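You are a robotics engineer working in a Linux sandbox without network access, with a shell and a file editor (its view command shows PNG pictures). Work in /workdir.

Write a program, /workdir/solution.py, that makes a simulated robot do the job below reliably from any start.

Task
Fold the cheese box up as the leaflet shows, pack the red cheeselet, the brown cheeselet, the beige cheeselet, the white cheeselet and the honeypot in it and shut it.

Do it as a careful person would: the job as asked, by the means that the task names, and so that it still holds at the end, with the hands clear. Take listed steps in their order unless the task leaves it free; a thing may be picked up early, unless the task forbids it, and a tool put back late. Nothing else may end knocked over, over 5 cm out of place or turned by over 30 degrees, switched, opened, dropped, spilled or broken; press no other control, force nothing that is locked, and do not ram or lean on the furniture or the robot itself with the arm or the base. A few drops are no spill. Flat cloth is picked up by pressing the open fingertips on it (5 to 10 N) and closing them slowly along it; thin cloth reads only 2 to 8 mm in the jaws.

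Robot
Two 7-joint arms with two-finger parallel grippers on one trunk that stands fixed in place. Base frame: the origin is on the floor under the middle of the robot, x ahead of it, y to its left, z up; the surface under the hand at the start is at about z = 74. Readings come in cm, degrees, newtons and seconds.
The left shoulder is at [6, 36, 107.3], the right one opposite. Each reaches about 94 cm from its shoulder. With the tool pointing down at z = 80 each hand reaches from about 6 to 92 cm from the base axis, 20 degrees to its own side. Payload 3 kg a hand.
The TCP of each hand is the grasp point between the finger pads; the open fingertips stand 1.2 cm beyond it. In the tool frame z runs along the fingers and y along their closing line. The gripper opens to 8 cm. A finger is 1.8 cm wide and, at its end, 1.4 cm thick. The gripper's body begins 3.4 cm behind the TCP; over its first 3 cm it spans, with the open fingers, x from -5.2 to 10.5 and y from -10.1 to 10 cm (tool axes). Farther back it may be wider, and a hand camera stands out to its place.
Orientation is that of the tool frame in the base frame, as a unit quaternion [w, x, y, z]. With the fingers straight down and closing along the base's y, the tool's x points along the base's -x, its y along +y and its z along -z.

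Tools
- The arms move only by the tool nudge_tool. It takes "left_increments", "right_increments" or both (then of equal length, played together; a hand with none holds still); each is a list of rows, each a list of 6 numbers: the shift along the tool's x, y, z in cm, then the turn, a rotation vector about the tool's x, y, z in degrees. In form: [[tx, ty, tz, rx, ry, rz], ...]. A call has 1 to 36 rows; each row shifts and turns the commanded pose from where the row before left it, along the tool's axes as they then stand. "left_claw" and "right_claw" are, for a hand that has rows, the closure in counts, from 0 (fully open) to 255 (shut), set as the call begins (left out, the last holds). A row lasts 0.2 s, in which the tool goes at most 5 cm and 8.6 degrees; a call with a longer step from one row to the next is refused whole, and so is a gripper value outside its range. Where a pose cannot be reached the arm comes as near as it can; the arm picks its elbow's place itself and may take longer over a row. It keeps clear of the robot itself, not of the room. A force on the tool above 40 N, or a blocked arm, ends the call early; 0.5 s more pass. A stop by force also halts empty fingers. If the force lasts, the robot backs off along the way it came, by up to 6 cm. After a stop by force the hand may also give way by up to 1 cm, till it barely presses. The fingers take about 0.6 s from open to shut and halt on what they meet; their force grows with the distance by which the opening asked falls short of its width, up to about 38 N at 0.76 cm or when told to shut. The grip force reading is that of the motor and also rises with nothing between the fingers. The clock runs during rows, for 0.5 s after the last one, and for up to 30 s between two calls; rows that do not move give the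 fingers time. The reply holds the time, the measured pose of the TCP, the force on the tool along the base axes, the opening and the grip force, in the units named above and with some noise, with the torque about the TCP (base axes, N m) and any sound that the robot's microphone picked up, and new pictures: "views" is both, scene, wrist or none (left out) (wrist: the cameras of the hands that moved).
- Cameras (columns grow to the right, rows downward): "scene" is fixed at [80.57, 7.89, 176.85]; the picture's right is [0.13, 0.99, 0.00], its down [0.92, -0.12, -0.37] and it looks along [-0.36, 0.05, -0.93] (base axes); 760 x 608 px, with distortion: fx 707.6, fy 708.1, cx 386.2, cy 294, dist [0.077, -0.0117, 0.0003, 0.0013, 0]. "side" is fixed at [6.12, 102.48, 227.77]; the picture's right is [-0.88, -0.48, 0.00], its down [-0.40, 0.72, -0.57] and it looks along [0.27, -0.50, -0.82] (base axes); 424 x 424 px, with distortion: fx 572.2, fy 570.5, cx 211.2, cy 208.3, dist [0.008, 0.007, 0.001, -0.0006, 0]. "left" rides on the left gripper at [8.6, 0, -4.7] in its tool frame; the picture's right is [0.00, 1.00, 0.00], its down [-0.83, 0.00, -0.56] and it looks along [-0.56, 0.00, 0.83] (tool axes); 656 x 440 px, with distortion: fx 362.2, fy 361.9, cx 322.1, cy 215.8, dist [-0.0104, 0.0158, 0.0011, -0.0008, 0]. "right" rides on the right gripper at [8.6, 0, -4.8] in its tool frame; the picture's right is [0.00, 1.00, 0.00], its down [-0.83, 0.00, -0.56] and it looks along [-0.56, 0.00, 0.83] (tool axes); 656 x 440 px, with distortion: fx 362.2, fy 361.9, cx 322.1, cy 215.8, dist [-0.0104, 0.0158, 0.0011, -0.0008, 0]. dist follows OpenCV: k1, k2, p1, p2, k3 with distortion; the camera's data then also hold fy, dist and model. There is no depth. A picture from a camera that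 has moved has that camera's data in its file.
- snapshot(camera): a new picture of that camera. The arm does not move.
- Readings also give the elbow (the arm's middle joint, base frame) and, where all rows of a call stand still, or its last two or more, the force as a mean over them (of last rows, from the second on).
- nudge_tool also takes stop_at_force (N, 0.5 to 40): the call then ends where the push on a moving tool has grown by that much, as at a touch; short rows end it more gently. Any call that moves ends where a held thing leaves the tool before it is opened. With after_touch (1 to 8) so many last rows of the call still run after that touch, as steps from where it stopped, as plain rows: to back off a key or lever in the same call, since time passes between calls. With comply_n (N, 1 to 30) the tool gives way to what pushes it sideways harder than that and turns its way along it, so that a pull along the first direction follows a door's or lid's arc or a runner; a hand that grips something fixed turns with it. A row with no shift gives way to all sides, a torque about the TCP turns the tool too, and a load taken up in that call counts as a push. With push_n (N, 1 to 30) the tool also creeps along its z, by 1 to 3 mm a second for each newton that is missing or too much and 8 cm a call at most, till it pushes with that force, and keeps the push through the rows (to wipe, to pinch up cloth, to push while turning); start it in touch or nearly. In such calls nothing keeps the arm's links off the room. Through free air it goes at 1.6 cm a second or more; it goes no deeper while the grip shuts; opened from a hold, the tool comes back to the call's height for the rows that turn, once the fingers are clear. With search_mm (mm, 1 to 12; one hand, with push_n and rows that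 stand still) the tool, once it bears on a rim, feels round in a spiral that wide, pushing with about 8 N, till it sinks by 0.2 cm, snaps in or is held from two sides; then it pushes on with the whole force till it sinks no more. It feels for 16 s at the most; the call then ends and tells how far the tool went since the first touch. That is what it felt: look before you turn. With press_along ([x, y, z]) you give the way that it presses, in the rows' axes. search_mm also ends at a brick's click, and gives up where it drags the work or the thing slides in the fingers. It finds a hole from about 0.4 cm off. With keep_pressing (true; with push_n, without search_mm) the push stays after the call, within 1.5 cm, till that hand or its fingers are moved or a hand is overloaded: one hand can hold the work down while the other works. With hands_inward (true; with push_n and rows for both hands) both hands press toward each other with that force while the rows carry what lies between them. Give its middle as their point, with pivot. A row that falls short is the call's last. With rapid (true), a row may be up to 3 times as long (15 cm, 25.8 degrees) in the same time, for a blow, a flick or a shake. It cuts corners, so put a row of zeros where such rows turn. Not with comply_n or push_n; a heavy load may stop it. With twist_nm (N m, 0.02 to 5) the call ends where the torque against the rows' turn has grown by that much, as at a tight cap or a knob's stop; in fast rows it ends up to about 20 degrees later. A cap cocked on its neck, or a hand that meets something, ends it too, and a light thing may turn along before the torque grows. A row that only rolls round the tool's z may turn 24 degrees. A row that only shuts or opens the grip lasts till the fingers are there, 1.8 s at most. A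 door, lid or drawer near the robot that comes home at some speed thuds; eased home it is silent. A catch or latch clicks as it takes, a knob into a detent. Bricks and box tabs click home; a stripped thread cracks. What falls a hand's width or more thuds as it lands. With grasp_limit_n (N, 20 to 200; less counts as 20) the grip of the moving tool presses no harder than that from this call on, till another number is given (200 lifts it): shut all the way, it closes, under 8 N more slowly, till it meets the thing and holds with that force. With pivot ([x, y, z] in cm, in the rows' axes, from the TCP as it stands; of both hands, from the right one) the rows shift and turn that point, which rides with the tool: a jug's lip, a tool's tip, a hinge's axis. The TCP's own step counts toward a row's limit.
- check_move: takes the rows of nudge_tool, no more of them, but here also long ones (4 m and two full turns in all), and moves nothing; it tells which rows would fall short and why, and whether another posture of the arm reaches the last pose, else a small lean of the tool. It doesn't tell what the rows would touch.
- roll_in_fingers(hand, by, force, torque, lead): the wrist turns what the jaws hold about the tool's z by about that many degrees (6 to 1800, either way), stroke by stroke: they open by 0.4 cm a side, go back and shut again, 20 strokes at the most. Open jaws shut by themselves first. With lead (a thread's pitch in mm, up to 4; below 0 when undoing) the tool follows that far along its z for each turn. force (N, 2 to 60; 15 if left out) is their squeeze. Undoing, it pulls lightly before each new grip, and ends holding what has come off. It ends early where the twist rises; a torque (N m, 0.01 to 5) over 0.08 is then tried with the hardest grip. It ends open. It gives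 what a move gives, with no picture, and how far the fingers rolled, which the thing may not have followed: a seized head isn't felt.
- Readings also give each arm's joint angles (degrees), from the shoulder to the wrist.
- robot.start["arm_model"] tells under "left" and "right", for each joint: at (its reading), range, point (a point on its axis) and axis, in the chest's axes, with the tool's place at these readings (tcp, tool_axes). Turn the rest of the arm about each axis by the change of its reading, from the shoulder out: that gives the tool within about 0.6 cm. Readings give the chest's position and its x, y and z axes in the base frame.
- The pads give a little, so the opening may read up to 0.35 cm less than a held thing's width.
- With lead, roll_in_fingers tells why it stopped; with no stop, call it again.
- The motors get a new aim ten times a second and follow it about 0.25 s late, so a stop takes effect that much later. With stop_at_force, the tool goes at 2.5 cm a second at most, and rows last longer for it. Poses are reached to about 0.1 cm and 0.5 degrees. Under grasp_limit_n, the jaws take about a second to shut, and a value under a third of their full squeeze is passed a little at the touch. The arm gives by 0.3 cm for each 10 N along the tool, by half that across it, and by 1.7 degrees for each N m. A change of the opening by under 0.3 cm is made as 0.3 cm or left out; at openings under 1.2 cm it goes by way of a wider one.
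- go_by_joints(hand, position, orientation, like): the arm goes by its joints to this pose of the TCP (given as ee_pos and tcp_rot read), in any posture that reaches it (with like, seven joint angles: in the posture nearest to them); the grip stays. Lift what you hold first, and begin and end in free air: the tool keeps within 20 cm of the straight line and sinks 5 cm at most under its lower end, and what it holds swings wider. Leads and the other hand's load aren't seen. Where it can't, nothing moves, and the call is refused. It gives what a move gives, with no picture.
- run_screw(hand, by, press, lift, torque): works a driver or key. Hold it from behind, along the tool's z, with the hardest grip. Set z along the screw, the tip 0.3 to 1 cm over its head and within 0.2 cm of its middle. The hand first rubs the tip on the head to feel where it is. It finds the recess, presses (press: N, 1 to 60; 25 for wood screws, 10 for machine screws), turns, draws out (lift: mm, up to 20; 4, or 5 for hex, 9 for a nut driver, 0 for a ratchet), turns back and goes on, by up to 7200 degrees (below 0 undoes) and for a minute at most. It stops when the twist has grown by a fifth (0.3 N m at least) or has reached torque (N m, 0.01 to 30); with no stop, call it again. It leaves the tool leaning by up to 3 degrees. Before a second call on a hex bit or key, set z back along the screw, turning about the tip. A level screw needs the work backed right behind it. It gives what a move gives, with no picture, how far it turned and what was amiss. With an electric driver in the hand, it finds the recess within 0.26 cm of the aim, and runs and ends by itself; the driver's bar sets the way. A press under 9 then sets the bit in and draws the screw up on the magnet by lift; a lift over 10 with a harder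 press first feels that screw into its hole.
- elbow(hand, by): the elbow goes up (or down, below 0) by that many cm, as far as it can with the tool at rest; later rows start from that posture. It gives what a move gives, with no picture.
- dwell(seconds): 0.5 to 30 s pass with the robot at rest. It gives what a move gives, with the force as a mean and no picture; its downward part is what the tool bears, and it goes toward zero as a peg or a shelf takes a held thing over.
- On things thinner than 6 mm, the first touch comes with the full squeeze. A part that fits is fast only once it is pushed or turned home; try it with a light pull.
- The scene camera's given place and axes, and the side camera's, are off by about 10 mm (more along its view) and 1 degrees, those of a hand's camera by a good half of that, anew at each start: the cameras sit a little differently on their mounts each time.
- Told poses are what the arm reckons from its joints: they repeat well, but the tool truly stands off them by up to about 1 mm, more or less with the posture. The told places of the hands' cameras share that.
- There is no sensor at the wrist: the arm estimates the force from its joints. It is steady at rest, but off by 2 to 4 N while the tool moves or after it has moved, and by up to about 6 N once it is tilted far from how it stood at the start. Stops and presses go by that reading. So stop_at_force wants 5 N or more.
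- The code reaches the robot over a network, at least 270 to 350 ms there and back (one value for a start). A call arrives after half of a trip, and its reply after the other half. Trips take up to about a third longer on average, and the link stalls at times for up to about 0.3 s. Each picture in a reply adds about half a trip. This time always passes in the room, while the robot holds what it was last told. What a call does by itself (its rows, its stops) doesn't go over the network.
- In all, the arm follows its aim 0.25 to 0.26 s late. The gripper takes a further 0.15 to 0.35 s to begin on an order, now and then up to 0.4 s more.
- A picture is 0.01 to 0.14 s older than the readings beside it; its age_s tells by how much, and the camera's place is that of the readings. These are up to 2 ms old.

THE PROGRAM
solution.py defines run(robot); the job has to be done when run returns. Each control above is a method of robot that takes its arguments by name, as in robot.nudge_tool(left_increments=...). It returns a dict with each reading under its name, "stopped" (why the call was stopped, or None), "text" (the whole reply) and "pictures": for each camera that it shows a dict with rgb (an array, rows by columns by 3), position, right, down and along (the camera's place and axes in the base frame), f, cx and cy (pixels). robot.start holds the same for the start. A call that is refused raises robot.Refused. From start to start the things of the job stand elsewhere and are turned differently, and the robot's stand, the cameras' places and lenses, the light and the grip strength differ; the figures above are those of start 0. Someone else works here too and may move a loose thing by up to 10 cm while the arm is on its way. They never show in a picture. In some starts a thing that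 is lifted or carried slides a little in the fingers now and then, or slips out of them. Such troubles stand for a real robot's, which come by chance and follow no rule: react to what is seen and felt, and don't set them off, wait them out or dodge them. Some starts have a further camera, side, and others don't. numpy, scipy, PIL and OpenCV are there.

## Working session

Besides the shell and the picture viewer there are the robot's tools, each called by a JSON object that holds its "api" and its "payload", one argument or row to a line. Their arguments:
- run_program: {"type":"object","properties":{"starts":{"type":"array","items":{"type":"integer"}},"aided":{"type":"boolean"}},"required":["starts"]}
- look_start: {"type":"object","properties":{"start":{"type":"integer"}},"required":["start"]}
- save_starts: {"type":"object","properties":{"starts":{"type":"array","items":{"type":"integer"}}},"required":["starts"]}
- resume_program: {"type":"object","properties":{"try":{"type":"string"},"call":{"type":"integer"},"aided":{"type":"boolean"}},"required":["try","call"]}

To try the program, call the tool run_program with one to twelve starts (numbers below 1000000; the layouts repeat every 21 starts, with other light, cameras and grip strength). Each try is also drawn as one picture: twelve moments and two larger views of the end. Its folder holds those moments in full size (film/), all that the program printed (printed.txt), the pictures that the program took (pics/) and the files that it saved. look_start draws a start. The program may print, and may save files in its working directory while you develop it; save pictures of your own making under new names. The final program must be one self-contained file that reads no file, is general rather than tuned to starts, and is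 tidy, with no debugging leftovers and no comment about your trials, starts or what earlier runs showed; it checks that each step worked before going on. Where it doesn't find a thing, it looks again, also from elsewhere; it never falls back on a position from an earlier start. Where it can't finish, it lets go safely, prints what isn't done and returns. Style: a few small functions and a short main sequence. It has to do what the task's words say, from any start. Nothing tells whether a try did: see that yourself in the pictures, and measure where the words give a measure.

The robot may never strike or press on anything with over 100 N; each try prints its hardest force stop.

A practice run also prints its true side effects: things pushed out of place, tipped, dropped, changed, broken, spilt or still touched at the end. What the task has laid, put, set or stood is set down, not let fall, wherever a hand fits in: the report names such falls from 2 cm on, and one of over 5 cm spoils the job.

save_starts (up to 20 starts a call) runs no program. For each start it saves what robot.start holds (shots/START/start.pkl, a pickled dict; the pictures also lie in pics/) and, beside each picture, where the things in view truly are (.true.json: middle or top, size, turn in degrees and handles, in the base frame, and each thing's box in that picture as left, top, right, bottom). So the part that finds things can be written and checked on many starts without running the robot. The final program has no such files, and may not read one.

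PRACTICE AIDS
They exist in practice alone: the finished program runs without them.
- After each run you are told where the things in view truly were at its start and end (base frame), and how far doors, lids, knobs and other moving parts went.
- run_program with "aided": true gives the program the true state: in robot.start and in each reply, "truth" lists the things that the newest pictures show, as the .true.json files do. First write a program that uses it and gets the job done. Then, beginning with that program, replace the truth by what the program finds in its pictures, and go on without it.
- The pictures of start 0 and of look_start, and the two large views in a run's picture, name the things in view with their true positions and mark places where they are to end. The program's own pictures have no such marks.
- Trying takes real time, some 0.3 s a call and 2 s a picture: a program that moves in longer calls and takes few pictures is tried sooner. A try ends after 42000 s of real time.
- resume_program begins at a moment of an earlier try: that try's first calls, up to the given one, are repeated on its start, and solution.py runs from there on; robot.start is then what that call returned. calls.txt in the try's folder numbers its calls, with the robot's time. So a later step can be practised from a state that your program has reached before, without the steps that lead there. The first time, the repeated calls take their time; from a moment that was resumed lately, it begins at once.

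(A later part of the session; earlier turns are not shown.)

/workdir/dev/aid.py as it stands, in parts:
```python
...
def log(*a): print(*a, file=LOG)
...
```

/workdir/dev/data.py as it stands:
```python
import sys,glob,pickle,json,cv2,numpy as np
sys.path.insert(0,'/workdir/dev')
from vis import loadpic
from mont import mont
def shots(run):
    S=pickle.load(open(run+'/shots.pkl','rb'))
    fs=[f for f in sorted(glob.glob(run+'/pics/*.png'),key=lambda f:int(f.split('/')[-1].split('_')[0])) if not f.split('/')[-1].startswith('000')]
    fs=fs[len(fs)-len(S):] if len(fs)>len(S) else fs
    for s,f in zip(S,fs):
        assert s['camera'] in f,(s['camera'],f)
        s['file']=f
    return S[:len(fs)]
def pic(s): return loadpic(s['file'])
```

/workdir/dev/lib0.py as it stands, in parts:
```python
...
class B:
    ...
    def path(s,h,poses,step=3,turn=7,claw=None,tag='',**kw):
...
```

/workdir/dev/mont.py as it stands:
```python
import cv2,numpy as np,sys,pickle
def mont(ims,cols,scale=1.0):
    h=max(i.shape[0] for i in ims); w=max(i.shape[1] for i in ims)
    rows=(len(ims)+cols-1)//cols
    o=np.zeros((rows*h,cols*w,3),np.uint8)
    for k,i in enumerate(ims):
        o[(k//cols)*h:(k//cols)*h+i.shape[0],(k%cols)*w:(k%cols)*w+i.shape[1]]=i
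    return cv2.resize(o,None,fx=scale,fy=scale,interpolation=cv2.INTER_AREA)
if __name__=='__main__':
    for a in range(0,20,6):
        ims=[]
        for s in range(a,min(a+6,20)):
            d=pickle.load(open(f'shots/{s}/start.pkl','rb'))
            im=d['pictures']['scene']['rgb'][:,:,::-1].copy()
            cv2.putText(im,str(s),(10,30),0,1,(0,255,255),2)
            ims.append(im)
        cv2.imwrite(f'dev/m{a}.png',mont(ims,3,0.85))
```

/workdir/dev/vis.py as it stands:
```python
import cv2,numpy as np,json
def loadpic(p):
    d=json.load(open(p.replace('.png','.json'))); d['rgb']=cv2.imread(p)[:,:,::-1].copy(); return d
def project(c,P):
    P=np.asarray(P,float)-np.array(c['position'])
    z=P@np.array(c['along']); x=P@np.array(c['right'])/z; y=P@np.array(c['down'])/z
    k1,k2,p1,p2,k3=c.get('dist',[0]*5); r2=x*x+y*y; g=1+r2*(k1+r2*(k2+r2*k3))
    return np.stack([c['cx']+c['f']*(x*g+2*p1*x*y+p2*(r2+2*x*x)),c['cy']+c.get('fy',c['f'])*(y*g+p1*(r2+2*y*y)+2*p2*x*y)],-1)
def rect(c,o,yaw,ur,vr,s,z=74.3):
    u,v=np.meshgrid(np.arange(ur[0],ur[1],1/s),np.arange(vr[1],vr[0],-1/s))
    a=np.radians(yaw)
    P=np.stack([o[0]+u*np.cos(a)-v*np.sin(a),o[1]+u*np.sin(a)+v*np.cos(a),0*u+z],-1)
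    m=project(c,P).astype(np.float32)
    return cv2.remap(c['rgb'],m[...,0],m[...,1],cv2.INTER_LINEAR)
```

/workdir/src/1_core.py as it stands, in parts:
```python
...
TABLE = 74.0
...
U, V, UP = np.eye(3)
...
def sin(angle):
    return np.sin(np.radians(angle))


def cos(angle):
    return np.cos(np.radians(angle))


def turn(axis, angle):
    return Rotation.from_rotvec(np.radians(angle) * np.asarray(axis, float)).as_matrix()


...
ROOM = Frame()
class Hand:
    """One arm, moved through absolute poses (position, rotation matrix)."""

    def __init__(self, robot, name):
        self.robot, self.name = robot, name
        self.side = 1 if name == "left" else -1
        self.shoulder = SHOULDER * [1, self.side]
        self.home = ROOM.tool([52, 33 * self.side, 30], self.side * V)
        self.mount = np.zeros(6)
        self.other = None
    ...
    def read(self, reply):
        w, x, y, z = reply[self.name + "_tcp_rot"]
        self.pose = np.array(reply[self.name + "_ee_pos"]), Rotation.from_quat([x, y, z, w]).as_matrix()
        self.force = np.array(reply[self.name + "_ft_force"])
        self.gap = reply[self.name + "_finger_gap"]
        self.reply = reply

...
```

View /workdir/dev/v.png

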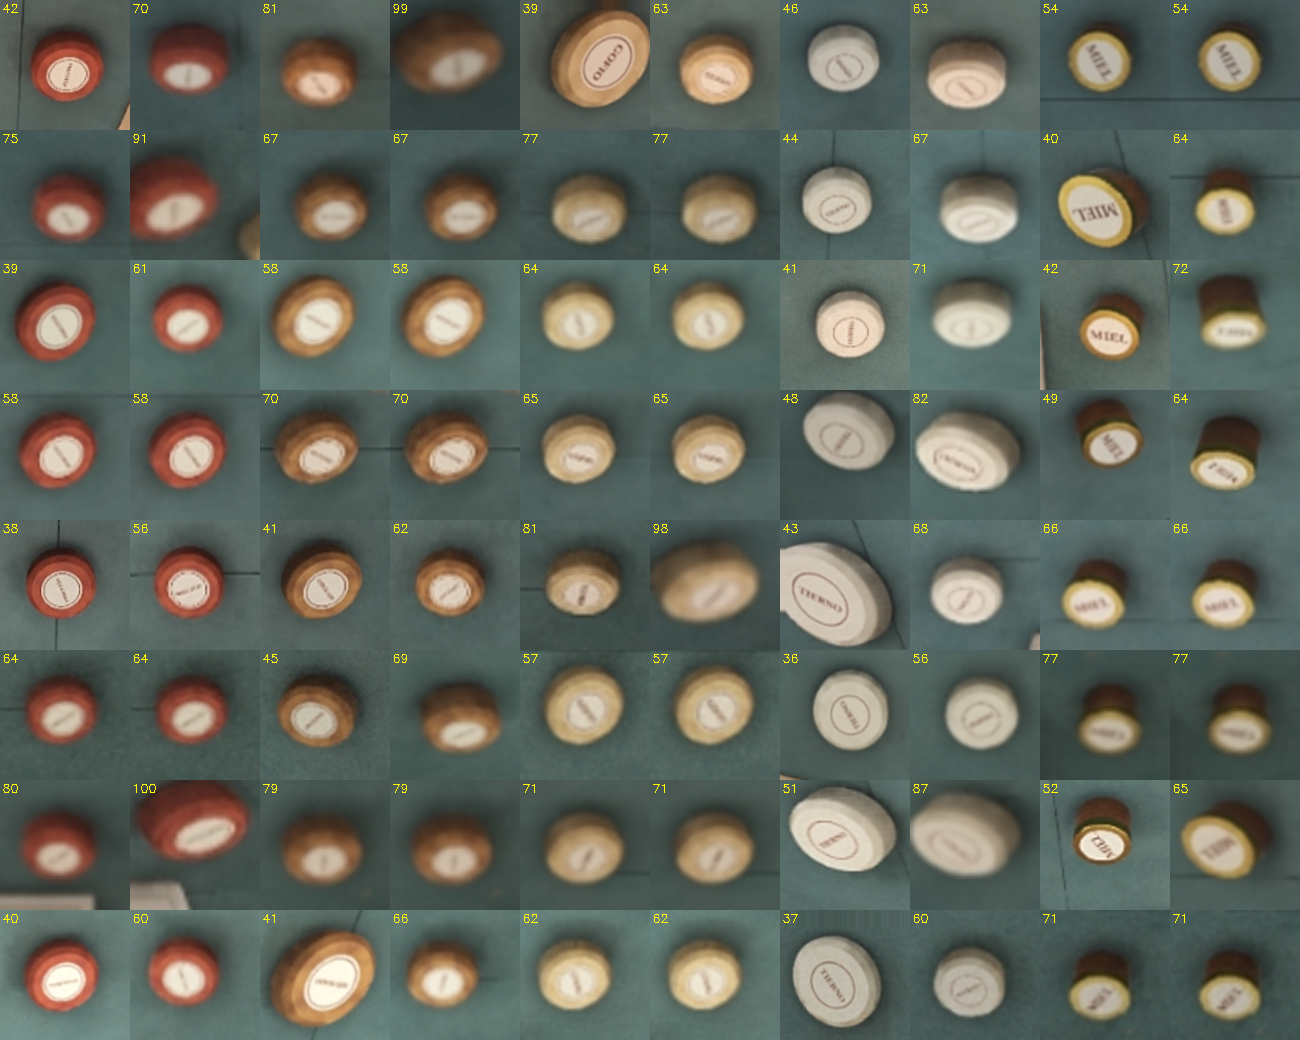

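```bash
cd /workdir && cat > src/2_see.py <<'E'


# The blank: each panel's parent and its corners (u, v) while flat. The first two corners are its hinge.
CARD = 0.3
PANELS = {"base": (None, [(-8.65, -9.15), (8.65, -9.15), (8.65, 9.15), (-8.65, 9.15)])}
for _name, _parent, _start, _end, _half, _tip in (
        ("front", "base", -9.15, -14.06, 8.5, 8.5), ("top", "front", -14.06, -14.75, 8.5, 8.5),
        ("inner", "top", -14.75, -19.45, 8.3, 8.3), ("back", "base", 9.15, 14.06, 8.5, 8.5),
        ("lid", "back", 14.06, 31.37, 8.2, 8.2), ("flap", "lid", 31.37, 35.35, 7.5, 6.4)):
    PANELS[_name] = _parent, [(-_half, _start), (_half, _start), (_tip, _end), (-_tip, _end)]
for _s in (-1, 1):
    PANELS["side", _s] = "base", [(8.65 * _s, -8.8), (8.65 * _s, 8.8), (13.5 * _s, 8.8), (13.5 * _s, -8.8)]
    for _e, _end in ((-1, 14.65), (1, 14.4)):
        PANELS["ear", _s, _e] = ("side", _s), [(u * _s, v * _e) for u, v in (
            (8.85, 8.8), (13.3, 8.8), (13.3, _end - 1.8), (12.0, _end), (8.85, _end))]
    PANELS["wing", _s] = "lid", [(u * _s, v) for u, v in (
        (8.2, 30.6), (8.2, 14.4), (10.3, 15.6), (12.05, 18.7), (12.05, 29.1))]


def rim_points(corners):
    """Points along a panel's rim, each with the rim's direction there, the panel lying to its left."""
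    corners = np.c_[corners, np.zeros(len(corners))]
    if np.cross(corners[1] - corners[0], corners[2] - corners[1])[2] < 0:
        corners = corners[::-1]
    points = []
    for first, last in zip(corners, np.roll(corners, -1, 0)):
        length = np.linalg.norm(last - first)
        count = max(1, int(length / 0.6))
        points += [(first + (last - first) * (i + 0.5) / count, (last - first) / length) for i in range(count)]
    return np.array(points)


RIMS = {name: rim_points(corners) for name, (_, corners) in PANELS.items()}


class Box(Frame):
    """Where the box lies and how far each panel is folded up from its parent."""

    def __init__(self, x, y, yaw, hand=1, angle=None):
        super().__init__(x, y, yaw, hand)
        self.angle = angle or dict.fromkeys(PANELS, 0.0)
        self.placed = {"base": (self.axes, self.point(CARD / 2 * UP))}
        for name, (parent, corners) in list(PANELS.items())[1:]:
            first, second, third = np.c_[corners[:3], np.zeros(3)]
            axis = (second - first) / np.linalg.norm(second - first)
            spin = turn(axis, self.angle[name] * np.sign(np.cross(axis, third - first)[2]))
            axes, origin = self.placed[parent]
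            self.placed[name] = axes @ spin, origin + axes @ (first - spin @ first)

    def changed(self, by=(0, 0, 0), angle=()):
        return Box(self.x + by[0], self.y + by[1], self.yaw + by[2], self.hand, {**self.angle, **dict(angle)})

    def on(self, name, flat):
        """Where points of the flat blank are now."""
        axes, origin = self.placed[name]
        return origin + np.asarray(flat, float) @ axes.T

    def corners(self, name):
        flat = np.array(PANELS[name][1])
        return self.on(name, np.vstack([np.c_[flat, np.full(len(flat), z)] for z in (-CARD / 2, CARD / 2)]))

    def rims(self):
        """All rim points, and at each the rim's direction, the way out of the panel and the panel's normal."""
        parts = []
        for name, rim in RIMS.items():
            axes = self.placed[name][0]
            parts.append([self.on(name, rim[:, 0]), rim[:, 1] @ axes.T, np.cross(rim[:, 1], UP) @ axes.T,
                          np.tile(axes[:, 2], (len(rim), 1))])
        return np.concatenate(parts, axis=1)


def sample(image, pixels):
    """The image's values at these pixels (rows of points); NaN outside it."""
    return cv2.remap(image, np.float32(pixels), None, cv2.INTER_LINEAR, borderValue=(np.nan,) * 4)


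class View:
    """A picture from a hand's camera, with its colours taken relative to the table's."""

    def __init__(self, hand, picture, tool, gap):
        self.hand, self.picture = hand, picture
        self.shape = picture["rgb"].shape[:2]
        rgb = cv2.GaussianBlur(np.float32(picture["rgb"]), (0, 0), 0.8) + 3
        rgb[self.fingers(tool, gap)] = np.nan
        colour = np.log(rgb / rgb[..., 1:2])
        colour[..., 1] = np.log(rgb[..., 1])
        table = (colour[..., 0] < -0.07) & (colour[..., 2] > colour[..., 0] + 0.08)
        usual = np.median(colour[table], axis=0)
        self.colour = colour - usual
        self.warmth = (rgb[..., 0] - np.exp(usual[0] - usual[2]) * rgb[..., 2]) / np.exp(usual[1])

    def fingers(self, tool, gap):
        mask = np.zeros(self.shape, np.uint8)
        for side in (-1, 1):
            corners = [(x, side * (gap / 2 + y), z) for z, thick in ((1.6, 2.0), (-2.6, 3.4))
                       for x in (-1.6, 1.6) for y in (-0.5, thick)]
            pixels = self.project(tool[0] + np.array(corners) @ tool[1].T)
            cv2.fillConvexPoly(mask, cv2.convexHull(np.int32(pixels)), 1)
        return mask > 0

    def camera(self, mount=None):
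        mount = self.hand.mount if mount is None else mount
        axes = np.column_stack([self.picture[key] for key in ("right", "down", "along")])
        return self.picture["position"] + axes @ mount[:3], axes @ turn(mount[3:], 1)

    def project(self, points, mount=None):
        position, axes = self.camera(mount)
        x, y, z = np.moveaxis((points - position) @ axes, -1, 0)
        x, y = (np.clip(value / np.maximum(z, 0.1), -2, 2) for value in (x, y))
        lens = self.picture
        k1, k2, p1, p2, k3 = lens.get("dist", [0] * 5)
        r = np.minimum(x * x + y * y, 1.5)
        gain = 1 + r * (k1 + r * (k2 + r * k3))
        return np.stack([lens["cx"] + lens["f"] * (x * gain + 2 * p1 * x * y + p2 * (r + 2 * x * x)),
                         lens["cy"] + lens.get("fy", lens["f"]) * (y * gain + 2 * p2 * x * y + p1 * (r + 2 * y * y))], -1)

    def mask(self, box):
        mask = np.zeros(self.shape, np.uint8)
        for name in PANELS:
            cv2.fillConvexPoly(mask, cv2.convexHull(np.int32(16 * self.project(box.corners(name)))), 1, shift=4)
        return np.float32(mask)

    def rims(self, rims, mount=None):
        """The rim points in the picture, at the card's outer face, and the way out of their panel."""
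        point, along, out, normal = rims
        pixel, ahead, outside, face = self.project(
            np.array([point, point + 0.1 * along, point + 0.1 * out, point + CARD / 2 * normal]), mount)
        across = (ahead - pixel)[:, ::-1] * [1, -1]
        across /= np.linalg.norm(across, axis=1, keepdims=True) + 1e-9
        across *= np.sign(np.sum(across * (outside - pixel), 1, keepdims=True))
        return pixel + across * np.abs(np.sum(across * (face - pixel), 1, keepdims=True)), across

    def outline(self, box, reach):
        """Follows the box's outline against the table: which rim points show there, and where."""
        pixel, across = self.rims(box.rims())
        ray = lambda steps: pixel[:, None] + across[:, None] * np.asarray(steps)[:, None]
        free = (sample(self.mask(box), ray([2, 3.5, 5])) < 0.1).all(1)
        steps = np.arange(-reach - 2, reach + 2.1, 0.5)
        warmth = sample(self.warmth, ray(steps))
        fall = np.nan_to_num(warmth[:, :-6] - warmth[:, 6:]) * (warmth[:, 6:] < 0.5 * warmth[:, :-6])
        best = np.argmax(fall[:, 1:-1], 1) + 1
        before, peak, after = (fall[np.arange(len(fall)), best + i] for i in (-1, 0, 1))
        found = free & (peak > 0.12) & (peak >= before) & (peak >= after) & np.isfinite(warmth).all(1)
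        offset = steps[best + 3] + 0.25 * (after - before) / np.maximum(2 * peak - before - after, 1e-6)
        return found, (pixel + across * offset[:, None])[found], across[found], free & np.isfinite(warmth).all(1)


def fit(box, views, hinges=(), calibrate=False, reaches=(10, 5, 2.5)):
    """Moves the box, these hinges and, if asked, the cameras on their mounts till the outline fits."""
    hands = list(dict.fromkeys(view.hand for view in views)) if calibrate else []
    for reach in reaches:
        seen = [view.outline(box, reach) for view in views]

        def moved(values):
            return box.changed(values[:3], {name: box.angle[name] + by for name, by in zip(hinges, values[3:])})

        def errors(values):
            rims, mounts = moved(values).rims(), dict(zip(hands, values[3 + len(hinges):].reshape(-1, 6)))
            misses = [np.sum((view.rims(rims[:, found], mounts.get(view.hand))[0] - pixel) * across, 1)
                      for view, (found, pixel, across, _) in zip(views, seen)]
            return np.concatenate([*misses, values[:3 + len(hinges)] * 0.1, values[3 + len(hinges):]])

        start = np.concatenate([np.zeros(3 + len(hinges)), *[hand.mount for hand in hands]])
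        values = least_squares(errors, start, loss="soft_l1", f_scale=reach / 5, max_nfev=8).x
        for hand, mount in zip(hands, values[3 + len(hinges):].reshape(-1, 6)):
            hand.mount = mount
        good = np.sum(np.abs(errors(values)[:-len(values)]) < 1.5) / max(1, sum(part[3].sum() for part in seen))
        box = moved(values)
    return box, good


def grid(height, low=(12, -90), high=(120, 90), step=0.5):
    x, y = np.meshgrid(np.arange(low[0], high[0], step), np.arange(low[1], high[1], step), indexing="ij")
    return np.dstack([x, y, np.full_like(x, TABLE + height)])


def find_blank(views):
    """Searches the whole table for the flat blank."""
    cells = grid(CARD)
    warm = [sample(view.warmth, view.project(cells)) for view in views]
    card = sum(np.where(np.isfinite(w), np.where(w > 0.25, 1, -1), 0) for w in warm).clip(-1, 1)
    card = np.pad(np.float32(card), 80)
    best = -np.inf, None
    for yaw in range(-180, 180, 3):
        shape, blank = np.zeros((161, 161), np.uint8), Box(0, 0, yaw)
        for name in PANELS:
            cv2.fillConvexPoly(shape, cv2.convexHull(np.int32(np.round(blank.corners(name)[:, 1::-1] * 2 + 80))), 1)
        pattern = 4.0 * np.float32(shape) - 3 * cv2.dilate(shape, np.ones((7, 7))) - 0.7 * cv2.erode(shape, np.ones((9, 9)))
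        _, score, _, (j, i) = cv2.minMaxLoc(cv2.matchTemplate(card, np.float32(pattern), cv2.TM_CCORR))
        if score > best[0]:
            best = score, Box(*cells[i, j, :2], yaw)
    return best[1]
E
cat > dev/t1.py <<'E'
import sys,time; sys.path.insert(0,'dev')
from data import *
exec(open('src/1_core.py').read()+open('src/2_see.py').read())
np.set_printoptions(precision=2,suppress=True,linewidth=200)
class H:
    def __init__(s,n): s.name=n; s.mount=np.zeros(6); s.side=1 if n=='left' else -1
def load(run,tags=None):
    S=shots(run); hs={n:H(n) for n in ('left','right')}; vs=[]; T={}
    for s in S:
        if tags and s['tag'] not in tags: continue
        h=hs[s['camera']]
        tool=s.get('tool') or (ROOM.tool([40,30*h.side,46],-U) if s['tag']=='A' else ROOM.tool([52,33*h.side,30],h.side*V))
        vs.append(View(h,pic(s),tool,s.get('gap',8)))
        for t in s['truth']: T[t['name']]=t
    return hs,vs,T
def draw(v,box,reach=2.5):
    im=v.picture['rgb'][:,:,::-1].copy(); im[np.isnan(v.warmth)]//=2
    f,p,a,free=v.outline(box,reach); q,_=v.rims(box.rims())
    for k in np.where(free)[0]: cv2.circle(im,tuple(np.int32(q[k]*16)),10,(0,255,0) if f[k] else (0,0,255),-1,cv2.LINE_AA,4)
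    return im
if __name__=='__main__':
    ims=[]
    for run in sorted(glob.glob('runs/06[67]_*')):
        hs,vs,T=load(run); t=time.time()
        b=find_blank(vs); t1=time.time()
        b2,g=fit(b,vs,calibrate=True,reaches=(14,7,3.5,2.5))
        tb=T['cheese box']
        print(run[5:],np.array([b.x,b.y,b.yaw]),'err',np.array([b2.x-tb['centre'][0],b2.y-tb['centre'][1],(b2.yaw-tb['yaw']+180)%360-180]),'%.2f'%g,hs['left'].mount,hs['right'].mount,'%.1f %.1f'%(t1-t,time.time()-t1))
        if run[-2:] in('t1','19'): ims+=[draw(v,b2) for v in vs]
    cv2.imwrite('dev/v.png',mont(ims,4,0.75))
E
python3 dev/t1.py
```

```text
066_start1 [ 73.5   0.  168. ] err [-0.11  0.03 -0.3 ] 0.95 [-0.15 -0.38  1.39 -0.1   0.2  -0.4 ] [-0.31  0.05  0.73 -0.45  0.63 -0.14] 0.9 1.0
066_start8 [  66.   14. -174.] err [-0.14  0.06 -0.06] 0.95 [-0.14 -0.35  0.47  0.5  -0.22  0.08] [-0.18 -0.48 -0.56  0.08  0.88 -0.13] 1.0 1.3
067_start0 [51.  12.5 36. ] err [-0.01  0.06 -0.18] 0.96 [ 0.1  -0.56 -0.2  -0.84  0.43  0.75] [ 0.05  0.64 -1.27  0.68 -0.57  0.4 ] 1.0 1.0
067_start12 [64.  24.5 96. ] err [-0.21  0.   -0.13] 0.93 [-0.02 -0.16 -0.11 -0.27  0.48  0.2 ] [ 0.36  1.16 -0.39 -0.38 -0.44  0.05] 1.1 1.0
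067_start16 [ 58. -16. -33.] err [-0.13  0.02  0.15] 0.96 [-0.09 -0.17  0.06 -0.27  0.33  0.86] [ 0.45 -0.05  0.1   0.44  0.26  0.58] 0.9 1.0
067_start17 [ 66.    8.5 165. ] err [-0.01 -0.07  0.4 ] 0.92 [-0.52  0.45  1.48  0.06  0.79  0.41] [-0.62 -0.35  1.14 -0.35  0.2  -0.48] 0.9 0.8
067_start19 [63. 24. 51.] err [-0.2  -0.02 -0.2 ] 0.93 [ 0.08 -0.52  0.66 -0.31  0.09 -0.77] [ 0.27  0.58 -0.01 -0.41  0.09  0.07] 0.8 1.2
067_start2 [62. -8. 99.] err [ 0.02 -0.11 -0.41] 0.95 [-0.22  0.23  0.27  0.16  0.82 -0.83] [ 0.36 -0.85  0.41 -0.19 -0.03  0.41] 1.0 1.3
```

View /workdir/dev/v.png

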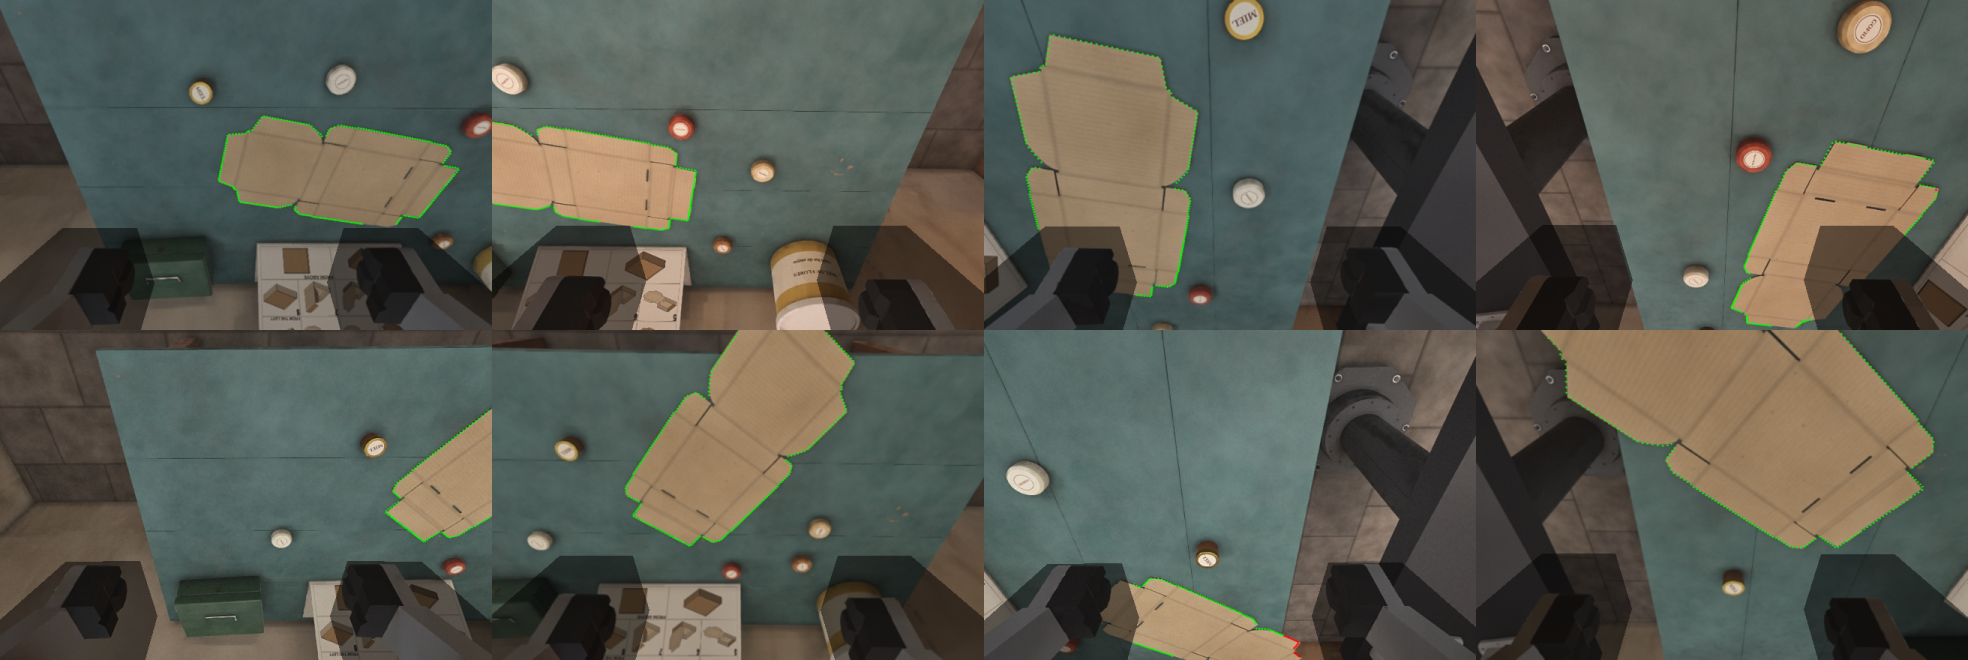

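```bash
cd /workdir && cat > dev/t2.py <<'E'
exec(open('dev/t1.py').read().split("if __name__")[0])
s=26; u,v=np.meshgrid(np.arange(-15,15,1/s),np.arange(-21,37,1/s),indexing='ij')
acc=np.zeros(u.shape+(3,)); W=np.zeros(u.shape); R=[]
for run in sorted(glob.glob('runs/06[67]_*')):
    hs,vs,T=load(run); b=find_blank(vs); b,g=fit(b,vs,calibrate=True,reaches=(14,7,3.5,2.5))
    P=b.point(np.dstack([u,v,0*u+.3]))
    for w in vs:
        q=w.project(P); d=np.linalg.norm(P-w.camera()[0],axis=2)
        im=sample(np.float32(w.picture['rgb']),q); ok=np.isfinite(sample(w.warmth,q))
        k=ok*(40/d)**8; acc+=np.nan_to_num(im)*k[...,None]; W+=k
im=np.uint8(np.clip(acc/W[...,None]*1.25,0,255))[:,:,::-1].copy()
for n,(p,c) in PANELS.items():
    c=np.array(c); cv2.polylines(im,[np.int32(16*np.c_[(c[:,1]+21)*s,(c[:,0]+15)*s])],True,(255,0,255),1,cv2.LINE_AA,4)
cv2.imwrite('dev/v.png',im)
E
python3 dev/t2.py
```

```text
(no output)
```

View /workdir/dev/v.png

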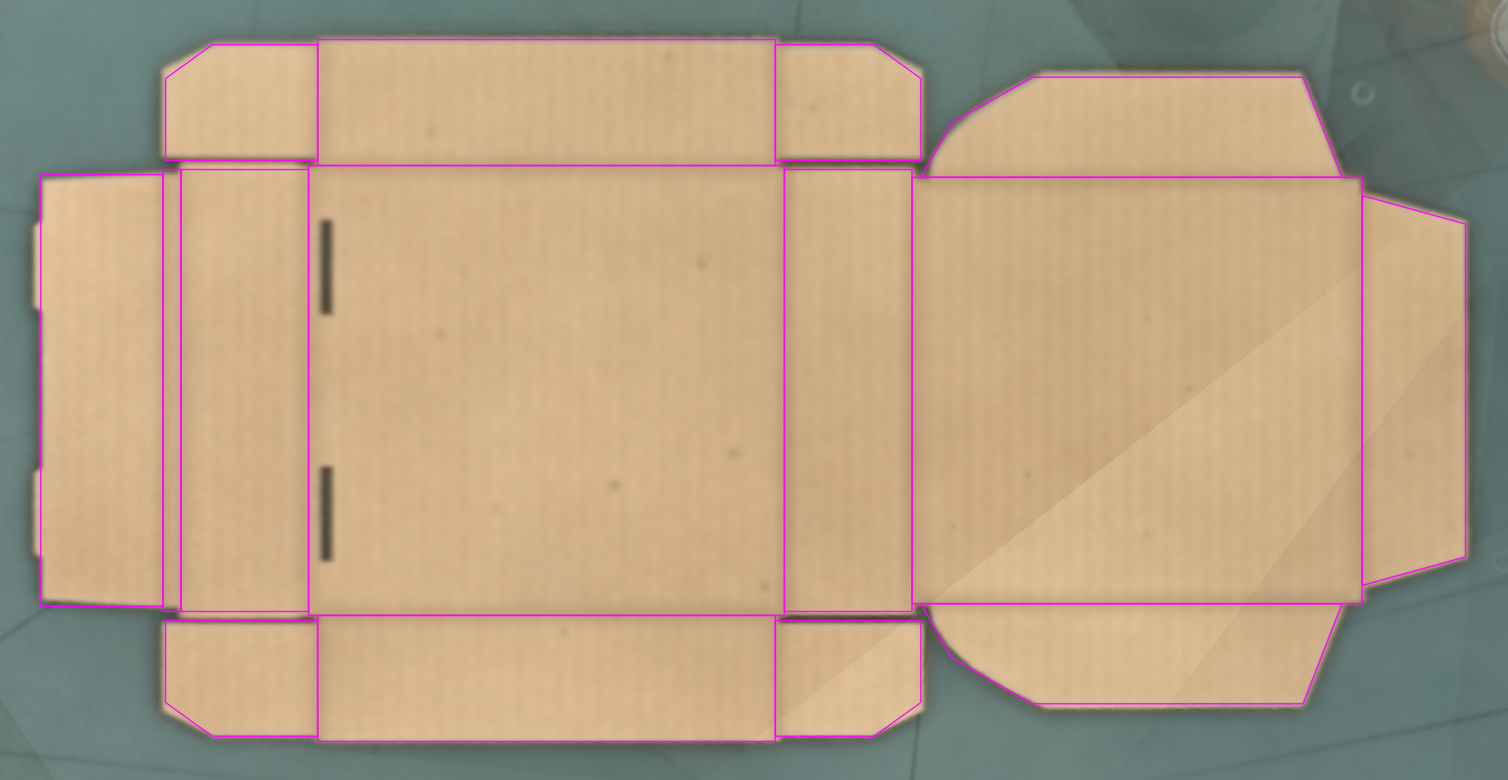

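```bash
cd /workdir && python3 - <<'E'
import sys; sys.path.insert(0,'dev')
from data import *
T={}
for run in sorted(glob.glob('runs/06[67]_*')):
    for s in shots(run):
        for t in s['truth']: T[t['name']]=t
for n,t in T.items():
    if 'box' in n: print(n,t.get('size'),{k:v for k,v in t.items() if k not in('name','size','centre','box','yaw','tilt','foot_top_z','now','shut','open')} if 'side' in n else '')
E
python3 - <<'E'
import re
p='/workdir/src/2_see.py'; s=open(p).read()
s=s.replace('''("front", "base", -9.15, -14.06, 8.5, 8.5)''','''("front", "base", -9.15, -14.06, 8.7, 8.7)''').replace('-19.45, 8.3, 8.3)','-19.5, 8.35, 8.1)').replace('35.35, 7.5, 6.4)','35.35, 7.65, 6.5)')
s=s.replace('(8.85, 8.8), (13.3, 8.8), (13.3, _end - 1.8), (12.0, _end), (8.85, _end))','(8.85, 8.8), (13.35, 8.8), (13.35, _end - 1.8), (12.35, _end), (8.85, _end))').replace('((-1, 14.65), (1, 14.4))','((-1, 14.7), (1, 14.45))')
s=s.replace('(8.2, 30.6), (8.2, 14.4), (10.3, 15.6), (12.05, 18.7), (12.05, 29.1))','(8.2, 30.6), (8.2, 14.7), (9.8, 15.4), (11.15, 16.9), (12.2, 19.1), (12.2, 29.1))')
open(p,'w').write(s)
E
cd /workdir; cat > dev/t3.py <<'E'
exec(open('dev/t1.py').read().split("if __name__")[0])
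names=[(n,tuple(np.round(r[1,:2],1))) for n,R in RIMS.items() for r in R]
res={}; prof={}
for run in sorted(glob.glob('runs/06[67]_*')):
    hs,vs,T=load(run); b=find_blank(vs); b,g=fit(b,vs,calibrate=True,reaches=(14,7,3.5,2.5))
    tb=T['cheese box']; print(run[5:],'err',np.array([b.x-tb['centre'][0],b.y-tb['centre'][1],(b.yaw-tb['yaw']+180)%360-180]),'%.2f'%g,hs['left'].mount,hs['right'].mount)
    rims=b.rims()
    for w in vs:
        f,p,a,_=w.outline(b,2.5); q,_=w.rims(rims); e=np.sum((p-q[f])*a,1)
        sc=np.sum((w.project(rims[0]+.1*rims[2])-w.project(rims[0]))[f]*a,1)*10
        facing=np.sum((w.camera()[0]-rims[0])*rims[2],1)[f]>0
        for k,x,s,fa in zip(np.where(f)[0],e,sc,facing):
            if s>4: res.setdefault(names[k],[]).append((x/s,fa))
        for n,t in T.items():
            if 'box' in n or 'size' not in t or not('cheeselet' in n or 'honey' in n): continue
            c=np.array(t['centre']); c[2]=t['foot_top_z'][1]
            if np.linalg.norm(c-w.camera()[0])>62: continue
            r,a=np.meshgrid(np.arange(0.2,3.5,.2),np.radians(np.arange(0,360,10)),indexing='ij')
            v=sample(w.colour,w.project(c+np.dstack([r*np.cos(a),r*np.sin(a),0*r])))
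            if np.isfinite(v).all(): prof.setdefault(n,[]).append(np.median(v,1))
for k,v in res.items():
    v=np.array(v); print(k,len(v),'facing %.2f away %.2f'%(np.median(v[v[:,1]>0,0]) if (v[:,1]>0).any() else 9,np.median(v[v[:,1]==0,0]) if (v[:,1]==0).any() else 9)) if len(v)>15 and (k[0][0]!='w' or k[0][1]==1) else 0
for n,v in prof.items():
    v=np.array(v); print(n,len(v)); print(np.mean(v,0).T); 
    ring=v[:,8:11].mean(1) if 'let' in n else v[:,8:10].mean(1); lab=v[:,3:5].mean(1); print(' label',lab.mean(0),lab.std(0),'ring-label',(ring-lab).mean(0),(ring-lab).std(0))
E
python3 dev/t3.py | sed 's/np.float64//g'
```

```text
cheese box [17.3, 18.3, 0.3] 
cheese box inside [14.6, 14.6] {'top': [61.5, -8.0, 74.3]}
cheese box right lid wing None 
cheese box lid flap None 
cheese box lid None 
cheese box right front ear None 
cheese box right back ear None 
cheese box left lid wing None 
cheese box inner wall None 
cheese box back wall None 
cheese box wall top None 
cheese box front wall None 
cheese box right side None {'moves': 'turns', 'axis': [0.99, 0.13, 0.0], 'pivot': [60.5, 0.6, 74.1], 'shut_open': [90.0, 0.0]}
cheese box left front ear None 
cheese box left back ear None 
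cheese box left side None {'moves': 'turns', 'axis': [-0.99, -0.13, 0.0], 'pivot': [62.8, -16.5, 74.1], 'shut_open': [90.0, 0.0]}
066_start1 err [-0.04  0.   -0.29] 0.99 [-0.09 -0.38  1.3  -0.11  0.16 -0.46] [-0.22  0.19  0.56 -0.33  0.52 -0.05]
066_start8 err [-0.09  0.08  0.02] 0.98 [-0.14 -0.48  0.41  0.37 -0.18  0.04] [-0.04 -0.36 -0.78  0.18  0.74 -0.08]
067_start0 err [-0.03  0.03 -0.21] 1.00 [ 0.15 -0.38 -0.26 -0.7   0.37  0.77] [ 0.04  0.34 -1.1   0.41 -0.54  0.43]
067_start12 err [-0.18 -0.02 -0.21] 0.99 [ 0.06 -0.18 -0.2  -0.32  0.39  0.31] [ 0.25  0.97 -0.28 -0.54 -0.34  0.05]
067_start16 err [-0.07 -0.01  0.12] 0.99 [-0.08 -0.25  0.08 -0.36  0.34  0.8 ] [ 0.47 -0.32  0.03  0.15  0.19  0.57]
067_start17 err [ 0.03 -0.07  0.42] 0.98 [-0.51  0.41  1.4   0.03  0.8   0.33] [-0.54 -0.23  0.94 -0.24  0.08 -0.41]
067_start19 err [-0.2  -0.03 -0.26] 0.97 [ 0.03 -0.45  0.6  -0.28  0.13 -0.76] [ 0.29  0.5   0.07 -0.47  0.07  0.12]
067_start2 err [ 0.05 -0.07 -0.41] 0.97 [-0.12  0.02  0.31 -0.    0.75 -0.83] [ 0.25 -0.85  0.32 -0.21  0.07  0.36]
('inner', ((1.0), (0.0))) 454 facing -0.03 away -0.03
('inner', ((0.1), (1.0))) 146 facing -0.04 away -0.00
('lid', ((-1.0), (0.0))) 18 facing 0.02 away -0.02
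('lid', ((0.0), (-1.0))) 18 facing 0.11 away 0.01
('flap', ((-0.3), (1.0))) 93 facing 0.00 away 0.03
('flap', ((-1.0), (0.0))) 234 facing 0.03 away -0.00
('flap', ((-0.3), (-1.0))) 81 facing -0.04 away 0.04
(('ear', -1, -1), ((1.0), (0.0))) 101 facing 0.07 away 0.05
(('ear', -1, 1), ((-1.0), (0.0))) 75 facing -0.04 away 0.00
(('ear', -1, 1), ((-0.5), (-0.9))) 54 facing -0.08 away -0.07
(('wing', -1), ((-0.9), (-0.4))) 110 facing 0.04 away 0.02
(('side', 1), ((0.0), (1.0))) 717 facing 0.00 away 0.02
(('ear', 1, -1), ((1.0), (0.0))) 91 facing 0.07 away 0.02
(('ear', 1, -1), ((0.5), (0.9))) 62 facing -0.03 away -0.02
(('ear', 1, -1), ((0.0), (1.0))) 136 facing -0.02 away -0.01
(('ear', 1, 1), ((0.0), (1.0))) 137 facing -0.04 away -0.02
(('ear', 1, 1), ((-0.5), (0.9))) 69 facing -0.09 away -0.06
(('ear', 1, 1), ((-1.0), (0.0))) 77 facing -0.04 away -0.02
(('wing', 1), ((0.7), (0.7))) 66 facing -0.06 away -0.03
(('wing', 1), ((0.4), (0.9))) 96 facing -0.07 away -0.04
(('wing', 1), ((0.0), (1.0))) 318 facing 0.04 away 0.05
(('wing', 1), ((-0.9), (0.4))) 87 facing 0.02 away 0.02
(('wing', -1), ((0.4), (-0.9))) 72 facing -0.04 away -0.03
(('wing', -1), ((0.7), (-0.7))) 59 facing -0.00 away -0.03
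(('side', -1), ((0.0), (-1.0))) 585 facing 0.01 away 0.01
(('ear', -1, 1), ((0.0), (-1.0))) 100 facing -0.03 away -0.05
(('wing', -1), ((0.0), (-1.0))) 275 facing 0.02 away 0.03
('inner', ((0.1), (-1.0))) 147 facing -0.03 away -0.02
(('ear', -1, -1), ((0.0), (-1.0))) 132 facing -0.01 away -0.02
(('ear', -1, -1), ((0.5), (-0.9))) 60 facing -0.03 away -0.02
white cheeselet 12
[[ 0.3   0.28  0.26  0.26  0.26  0.27  0.27  0.26  0.25  0.25  0.25  0.23  0.16  0.07  0.03  0.02  0.02]
 [ 0.5   0.59  0.64  0.65  0.63  0.58  0.58  0.62  0.63  0.62  0.56  0.39  0.07 -0.1  -0.11 -0.11 -0.1 ]
 [-0.07 -0.06 -0.06 -0.06 -0.06 -0.06 -0.06 -0.06 -0.06 -0.06 -0.07 -0.06 -0.05 -0.03 -0.02 -0.01 -0.01]]
 label [ 0.26  0.64 -0.06] [0.01 0.04 0.01] ring-label [-0.01 -0.04 -0.01] [0.   0.01 0.  ]
honeypot 8
[[ 0.31  0.3   0.28  0.26  0.26  0.26  0.28  0.32  0.35  0.35  0.23  0.09  0.03  0.01  0.01  0.01  0.01]
 [ 0.42  0.48  0.56  0.63  0.65  0.64  0.6   0.46  0.25  0.13 -0.04 -0.14 -0.14 -0.13 -0.12 -0.11 -0.09]
 [-0.07 -0.07 -0.06 -0.06 -0.06 -0.07 -0.11 -0.23 -0.35 -0.39 -0.23 -0.07 -0.02 -0.01 -0.01 -0.01 -0.01]]
 label [ 0.26  0.64 -0.06] [0.   0.05 0.01] ring-label [ 0.09 -0.45 -0.31] [0.03 0.16 0.09]
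red cheeselet 10
[[ 0.28  0.26  0.25  0.25  0.26  0.3   0.41  0.64  0.81  0.85  0.87  0.74  0.39  0.14  0.06  0.04  0.04]
 [ 0.57  0.63  0.65  0.65  0.64  0.56  0.41  0.04 -0.19 -0.24 -0.29 -0.37 -0.3  -0.23 -0.19 -0.15 -0.13]
 [-0.06 -0.05 -0.05 -0.05 -0.05 -0.06 -0.08 -0.14 -0.19 -0.2  -0.18 -0.14 -0.05 -0.02 -0.01 -0.01 -0.01]]
 label [ 0.26  0.65 -0.05] [0.02 0.04 0.02] ring-label [ 0.59 -0.89 -0.14] [0.05 0.04 0.02]
beige cheeselet 3
[[ 0.3   0.29  0.27  0.27  0.27  0.29  0.31  0.33  0.34  0.34  0.34  0.32  0.24  0.12  0.05  0.03  0.02]
 [ 0.51  0.57  0.64  0.65  0.63  0.58  0.55  0.52  0.5   0.46  0.36  0.18 -0.04 -0.13 -0.14 -0.15 -0.14]
 [-0.07 -0.06 -0.06 -0.06 -0.06 -0.08 -0.13 -0.19 -0.22 -0.23 -0.24 -0.22 -0.16 -0.08 -0.03 -0.02 -0.02]]
 label [ 0.27  0.64 -0.06] [0.   0.05 0.01] ring-label [ 0.07 -0.2  -0.17] [0.01 0.02 0.02]
brown cheeselet 6
[[ 0.27  0.25  0.24  0.24  0.25  0.27  0.33  0.44  0.51  0.52  0.52  0.48  0.25  0.08  0.03  0.03  0.02]
 [ 0.56  0.64  0.66  0.67  0.66  0.58  0.47  0.25  0.12  0.1  -0.02 -0.14 -0.17 -0.19 -0.15 -0.12 -0.1 ]
 [-0.06 -0.04 -0.04 -0.04 -0.04 -0.06 -0.11 -0.24 -0.36 -0.38 -0.37 -0.29 -0.12 -0.03 -0.01 -0.01 -0.  ]]
 label [ 0.24  0.66 -0.04] [0.01 0.04 0.01] ring-label [ 0.27 -0.59 -0.33] [0.02 0.03 0.02]
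```

```bash
cd /workdir && python3 - <<'E'
p='/workdir/src/2_see.py'; s=open(p).read()
s+='''

# Each item's radius, height, and the colour of its top's border with the leeway for it.
ITEMS = {"red cheeselet": (2.6, 2.3, (0.85, -0.24, -0.19), 1.3), "brown cheeselet": (2.6, 2.3, (0.52, 0.07, -0.37), 1.1),
         "beige cheeselet": (2.6, 2.3, (0.34, 0.44, -0.23), 0.9), "white cheeselet": (2.6, 2.3, (0.25, 0.6, -0.06), 0.9),
         "honeypot": (2.15, 3.0, (0.37, 0.2, -0.45), 1.8)}
LABEL = (0.26, 0.62, -0.06)


def likeness(colour, usual, leeway=1.0):
    return np.nan_to_num(np.exp(-np.sum(((colour - usual) / (leeway * np.array([0.14, 0.45, 0.13]))) ** 2, -1)))


def item_scores(view, name, low, high, step):
    """How well a white label inside this item's border fits at each cell of a grid."""
    radius, height, border, leeway = ITEMS[name]
    cells = grid(height, low, high, step)
    colour = sample(view.colour, view.project(cells))
    distance = step * np.hypot(*(np.indices((2 * int(4 / step) + 1,) * 2) - int(4 / step)))

    def mean(image, inner, outer):
        ring = np.float32(np.clip(np.minimum(distance - inner, outer - distance) / step + 0.5, 0, 1))
        return cv2.filter2D(np.float32(image), -1, ring / ring.sum())

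    white = likeness(colour, LABEL)
    return cells, (mean(white, -1, 1.4) * mean(likeness(colour, border, leeway), 1.6, radius - 0.15)
                   * (1 - mean(white, radius, radius + 0.8)))


def find_items(views, low=(12, -90), high=(120, 90), step=0.3):
    """The items that these views show, each where it fits best and better than any other item does."""
    best = {}
    for view in views:
        maps = {name: item_scores(view, name, low, high, step) for name in ITEMS}
        top = cv2.dilate(np.max([score for _, score in maps.values()], 0), np.ones((int(3 / step),) * 2))
        for name, (cells, score) in maps.items():
            _, value, _, (j, i) = cv2.minMaxLoc(np.where(score >= top, score, 0))
            if value > best.get(name, (0.2,))[0]:
                best[name] = value, cells[i, j, :2]
    return {name: place for name, (_, place) in best.items()}, best


class Table:
    """A map of the table: its near edge, and how far each cell is from its edges and from what stands on it."""

    def __init__(self, views, blank, items):
        self.cells = grid(0, step=1)[..., :2]
        bare = np.any([likeness(sample(view.colour, view.project(grid(0, step=1))), 0, [0.8, 1.5, 0.6]) > 0.3
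                       for view in views], 0)
        bare = cv2.morphologyEx(np.uint8(bare), cv2.MORPH_OPEN, np.ones((3, 3))) > 0
        x, y = np.moveaxis(self.cells, -1, 0)
        middle = np.abs(y[0]) < 30
        self.edge = np.percentile(x[np.argmax(bare, 0), 0][middle], 30)
        local = blank.local(grid(0, step=1))
        loose = (np.abs(local[..., 0]) < 15) & (local[..., 1] > -21) & (local[..., 1] < 37)
        for place in items.values():
            loose |= np.linalg.norm(self.cells - place, axis=-1) < 6
        free = cv2.morphologyEx(np.uint8(bare | loose | (x < self.edge + 3)), cv2.MORPH_CLOSE, np.ones((5, 5)))
        self.room = cv2.distanceTransform(free, cv2.DIST_L2, 5)
        self.far = x[(free == 0) & middle].min()
'''
open(p,'w').write(s)
E
cat > dev/t4.py <<'E'
exec(open('dev/t1.py').read().split("if __name__")[0])
ims=[]
for run in sorted(glob.glob('runs/06[67]_*')):
    hs,vs,T=load(run); b=find_blank(vs); b,g=fit(b,vs,calibrate=True,reaches=(14,7,3.5,2.5))
    t=time.time(); it,best=find_items(vs); t1=time.time()
    tb=Table(vs,b,it)
    print(run[5:],' '.join('%s %.2f %s'%(n[:3],best[n][0],(it[n]-T[n]['centre'][:2]).round(1)) if n in it else n+' MISSING' for n in ITEMS),'edge',tb.edge,'far',tb.far,'%.1f'%(t1-t))
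    im=cv2.resize(np.uint8(np.where(tb.room>0,60+np.clip(tb.room*8,0,195),0))[::-1,::-1],None,fx=2.5,fy=2.5); ims.append(cv2.cvtColor(im,cv2.COLOR_GRAY2BGR))
cv2.imwrite('dev/v.png',mont(ims,4))
E
python3 dev/t4.py; grep -i -A12 "drag" runs/034*/log.txt | cut -c1-170 | head -30
```

```text
066_start1 red 0.52 [-0.3  0.2] bro 0.33 [-0.1 -0. ] bei 0.61 [ 0. -0.] whi 0.78 [-0.2 -0.2] hon 0.63 [-0.1 -0. ] edge 34.0 far 96 1.9
066_start8 red 0.33 [-0.4  0.1] bro 0.43 [-0.1 -0. ] bei 0.50 [ 0.  -0.1] whi 0.76 [ 0.  -0.3] hon 0.58 [0.  0.1] edge 29.0 far 81 1.6
067_start0 red 0.55 [-0.1 -0.1] bro 0.62 [-0.1 -0.1] bei 0.68 [-0.1 -0. ] whi 0.81 [-0.3 -0. ] hon 0.60 [-0.1 -0. ] edge 18.0 far 71 1.7
067_start12 red 0.59 [-0.3 -0.1] bro 0.49 [-0.2 -0. ] bei 0.62 [-0.4 -0.2] whi 0.77 [-0.3 -0.6] hon 0.59 [-0.4 -0. ] edge 28.0 far 85 1.8
067_start16 red 0.58 [-0.2  0.1] bro 0.58 [-0.1  0.1] bei 0.52 [-0.2 -0.2] whi 0.78 [-0.4  0.2] hon 0.48 [-0.1  0.3] edge 33.0 far 83 1.4
067_start17 red 0.45 [-0.1 -0.1] bro 0.63 [0.  0.1] bei 0.71 [ 0.  -0.2] whi 0.83 [-0.3 -0. ] hon 0.41 [-0.2  0.1] edge 29.0 far 82 1.7
067_start19 red 0.32 [-0.3 -0. ] bro 0.37 [-0.5  0.1] bei 0.56 [-0.3 -0. ] whi 0.80 [-0.8 -0.4] hon 0.63 [-0.1 -0.2] edge 38.0 far 98 1.3
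067_start2 red 0.53 [-0.1  0.1] bro 0.55 [-0.2 -0.1] bei 0.64 [-0.1 -0.2] whi 0.77 [-0.4 -0. ] hon 0.45 [-0.3 -0. ] edge 34.0 far 92 1.2
```

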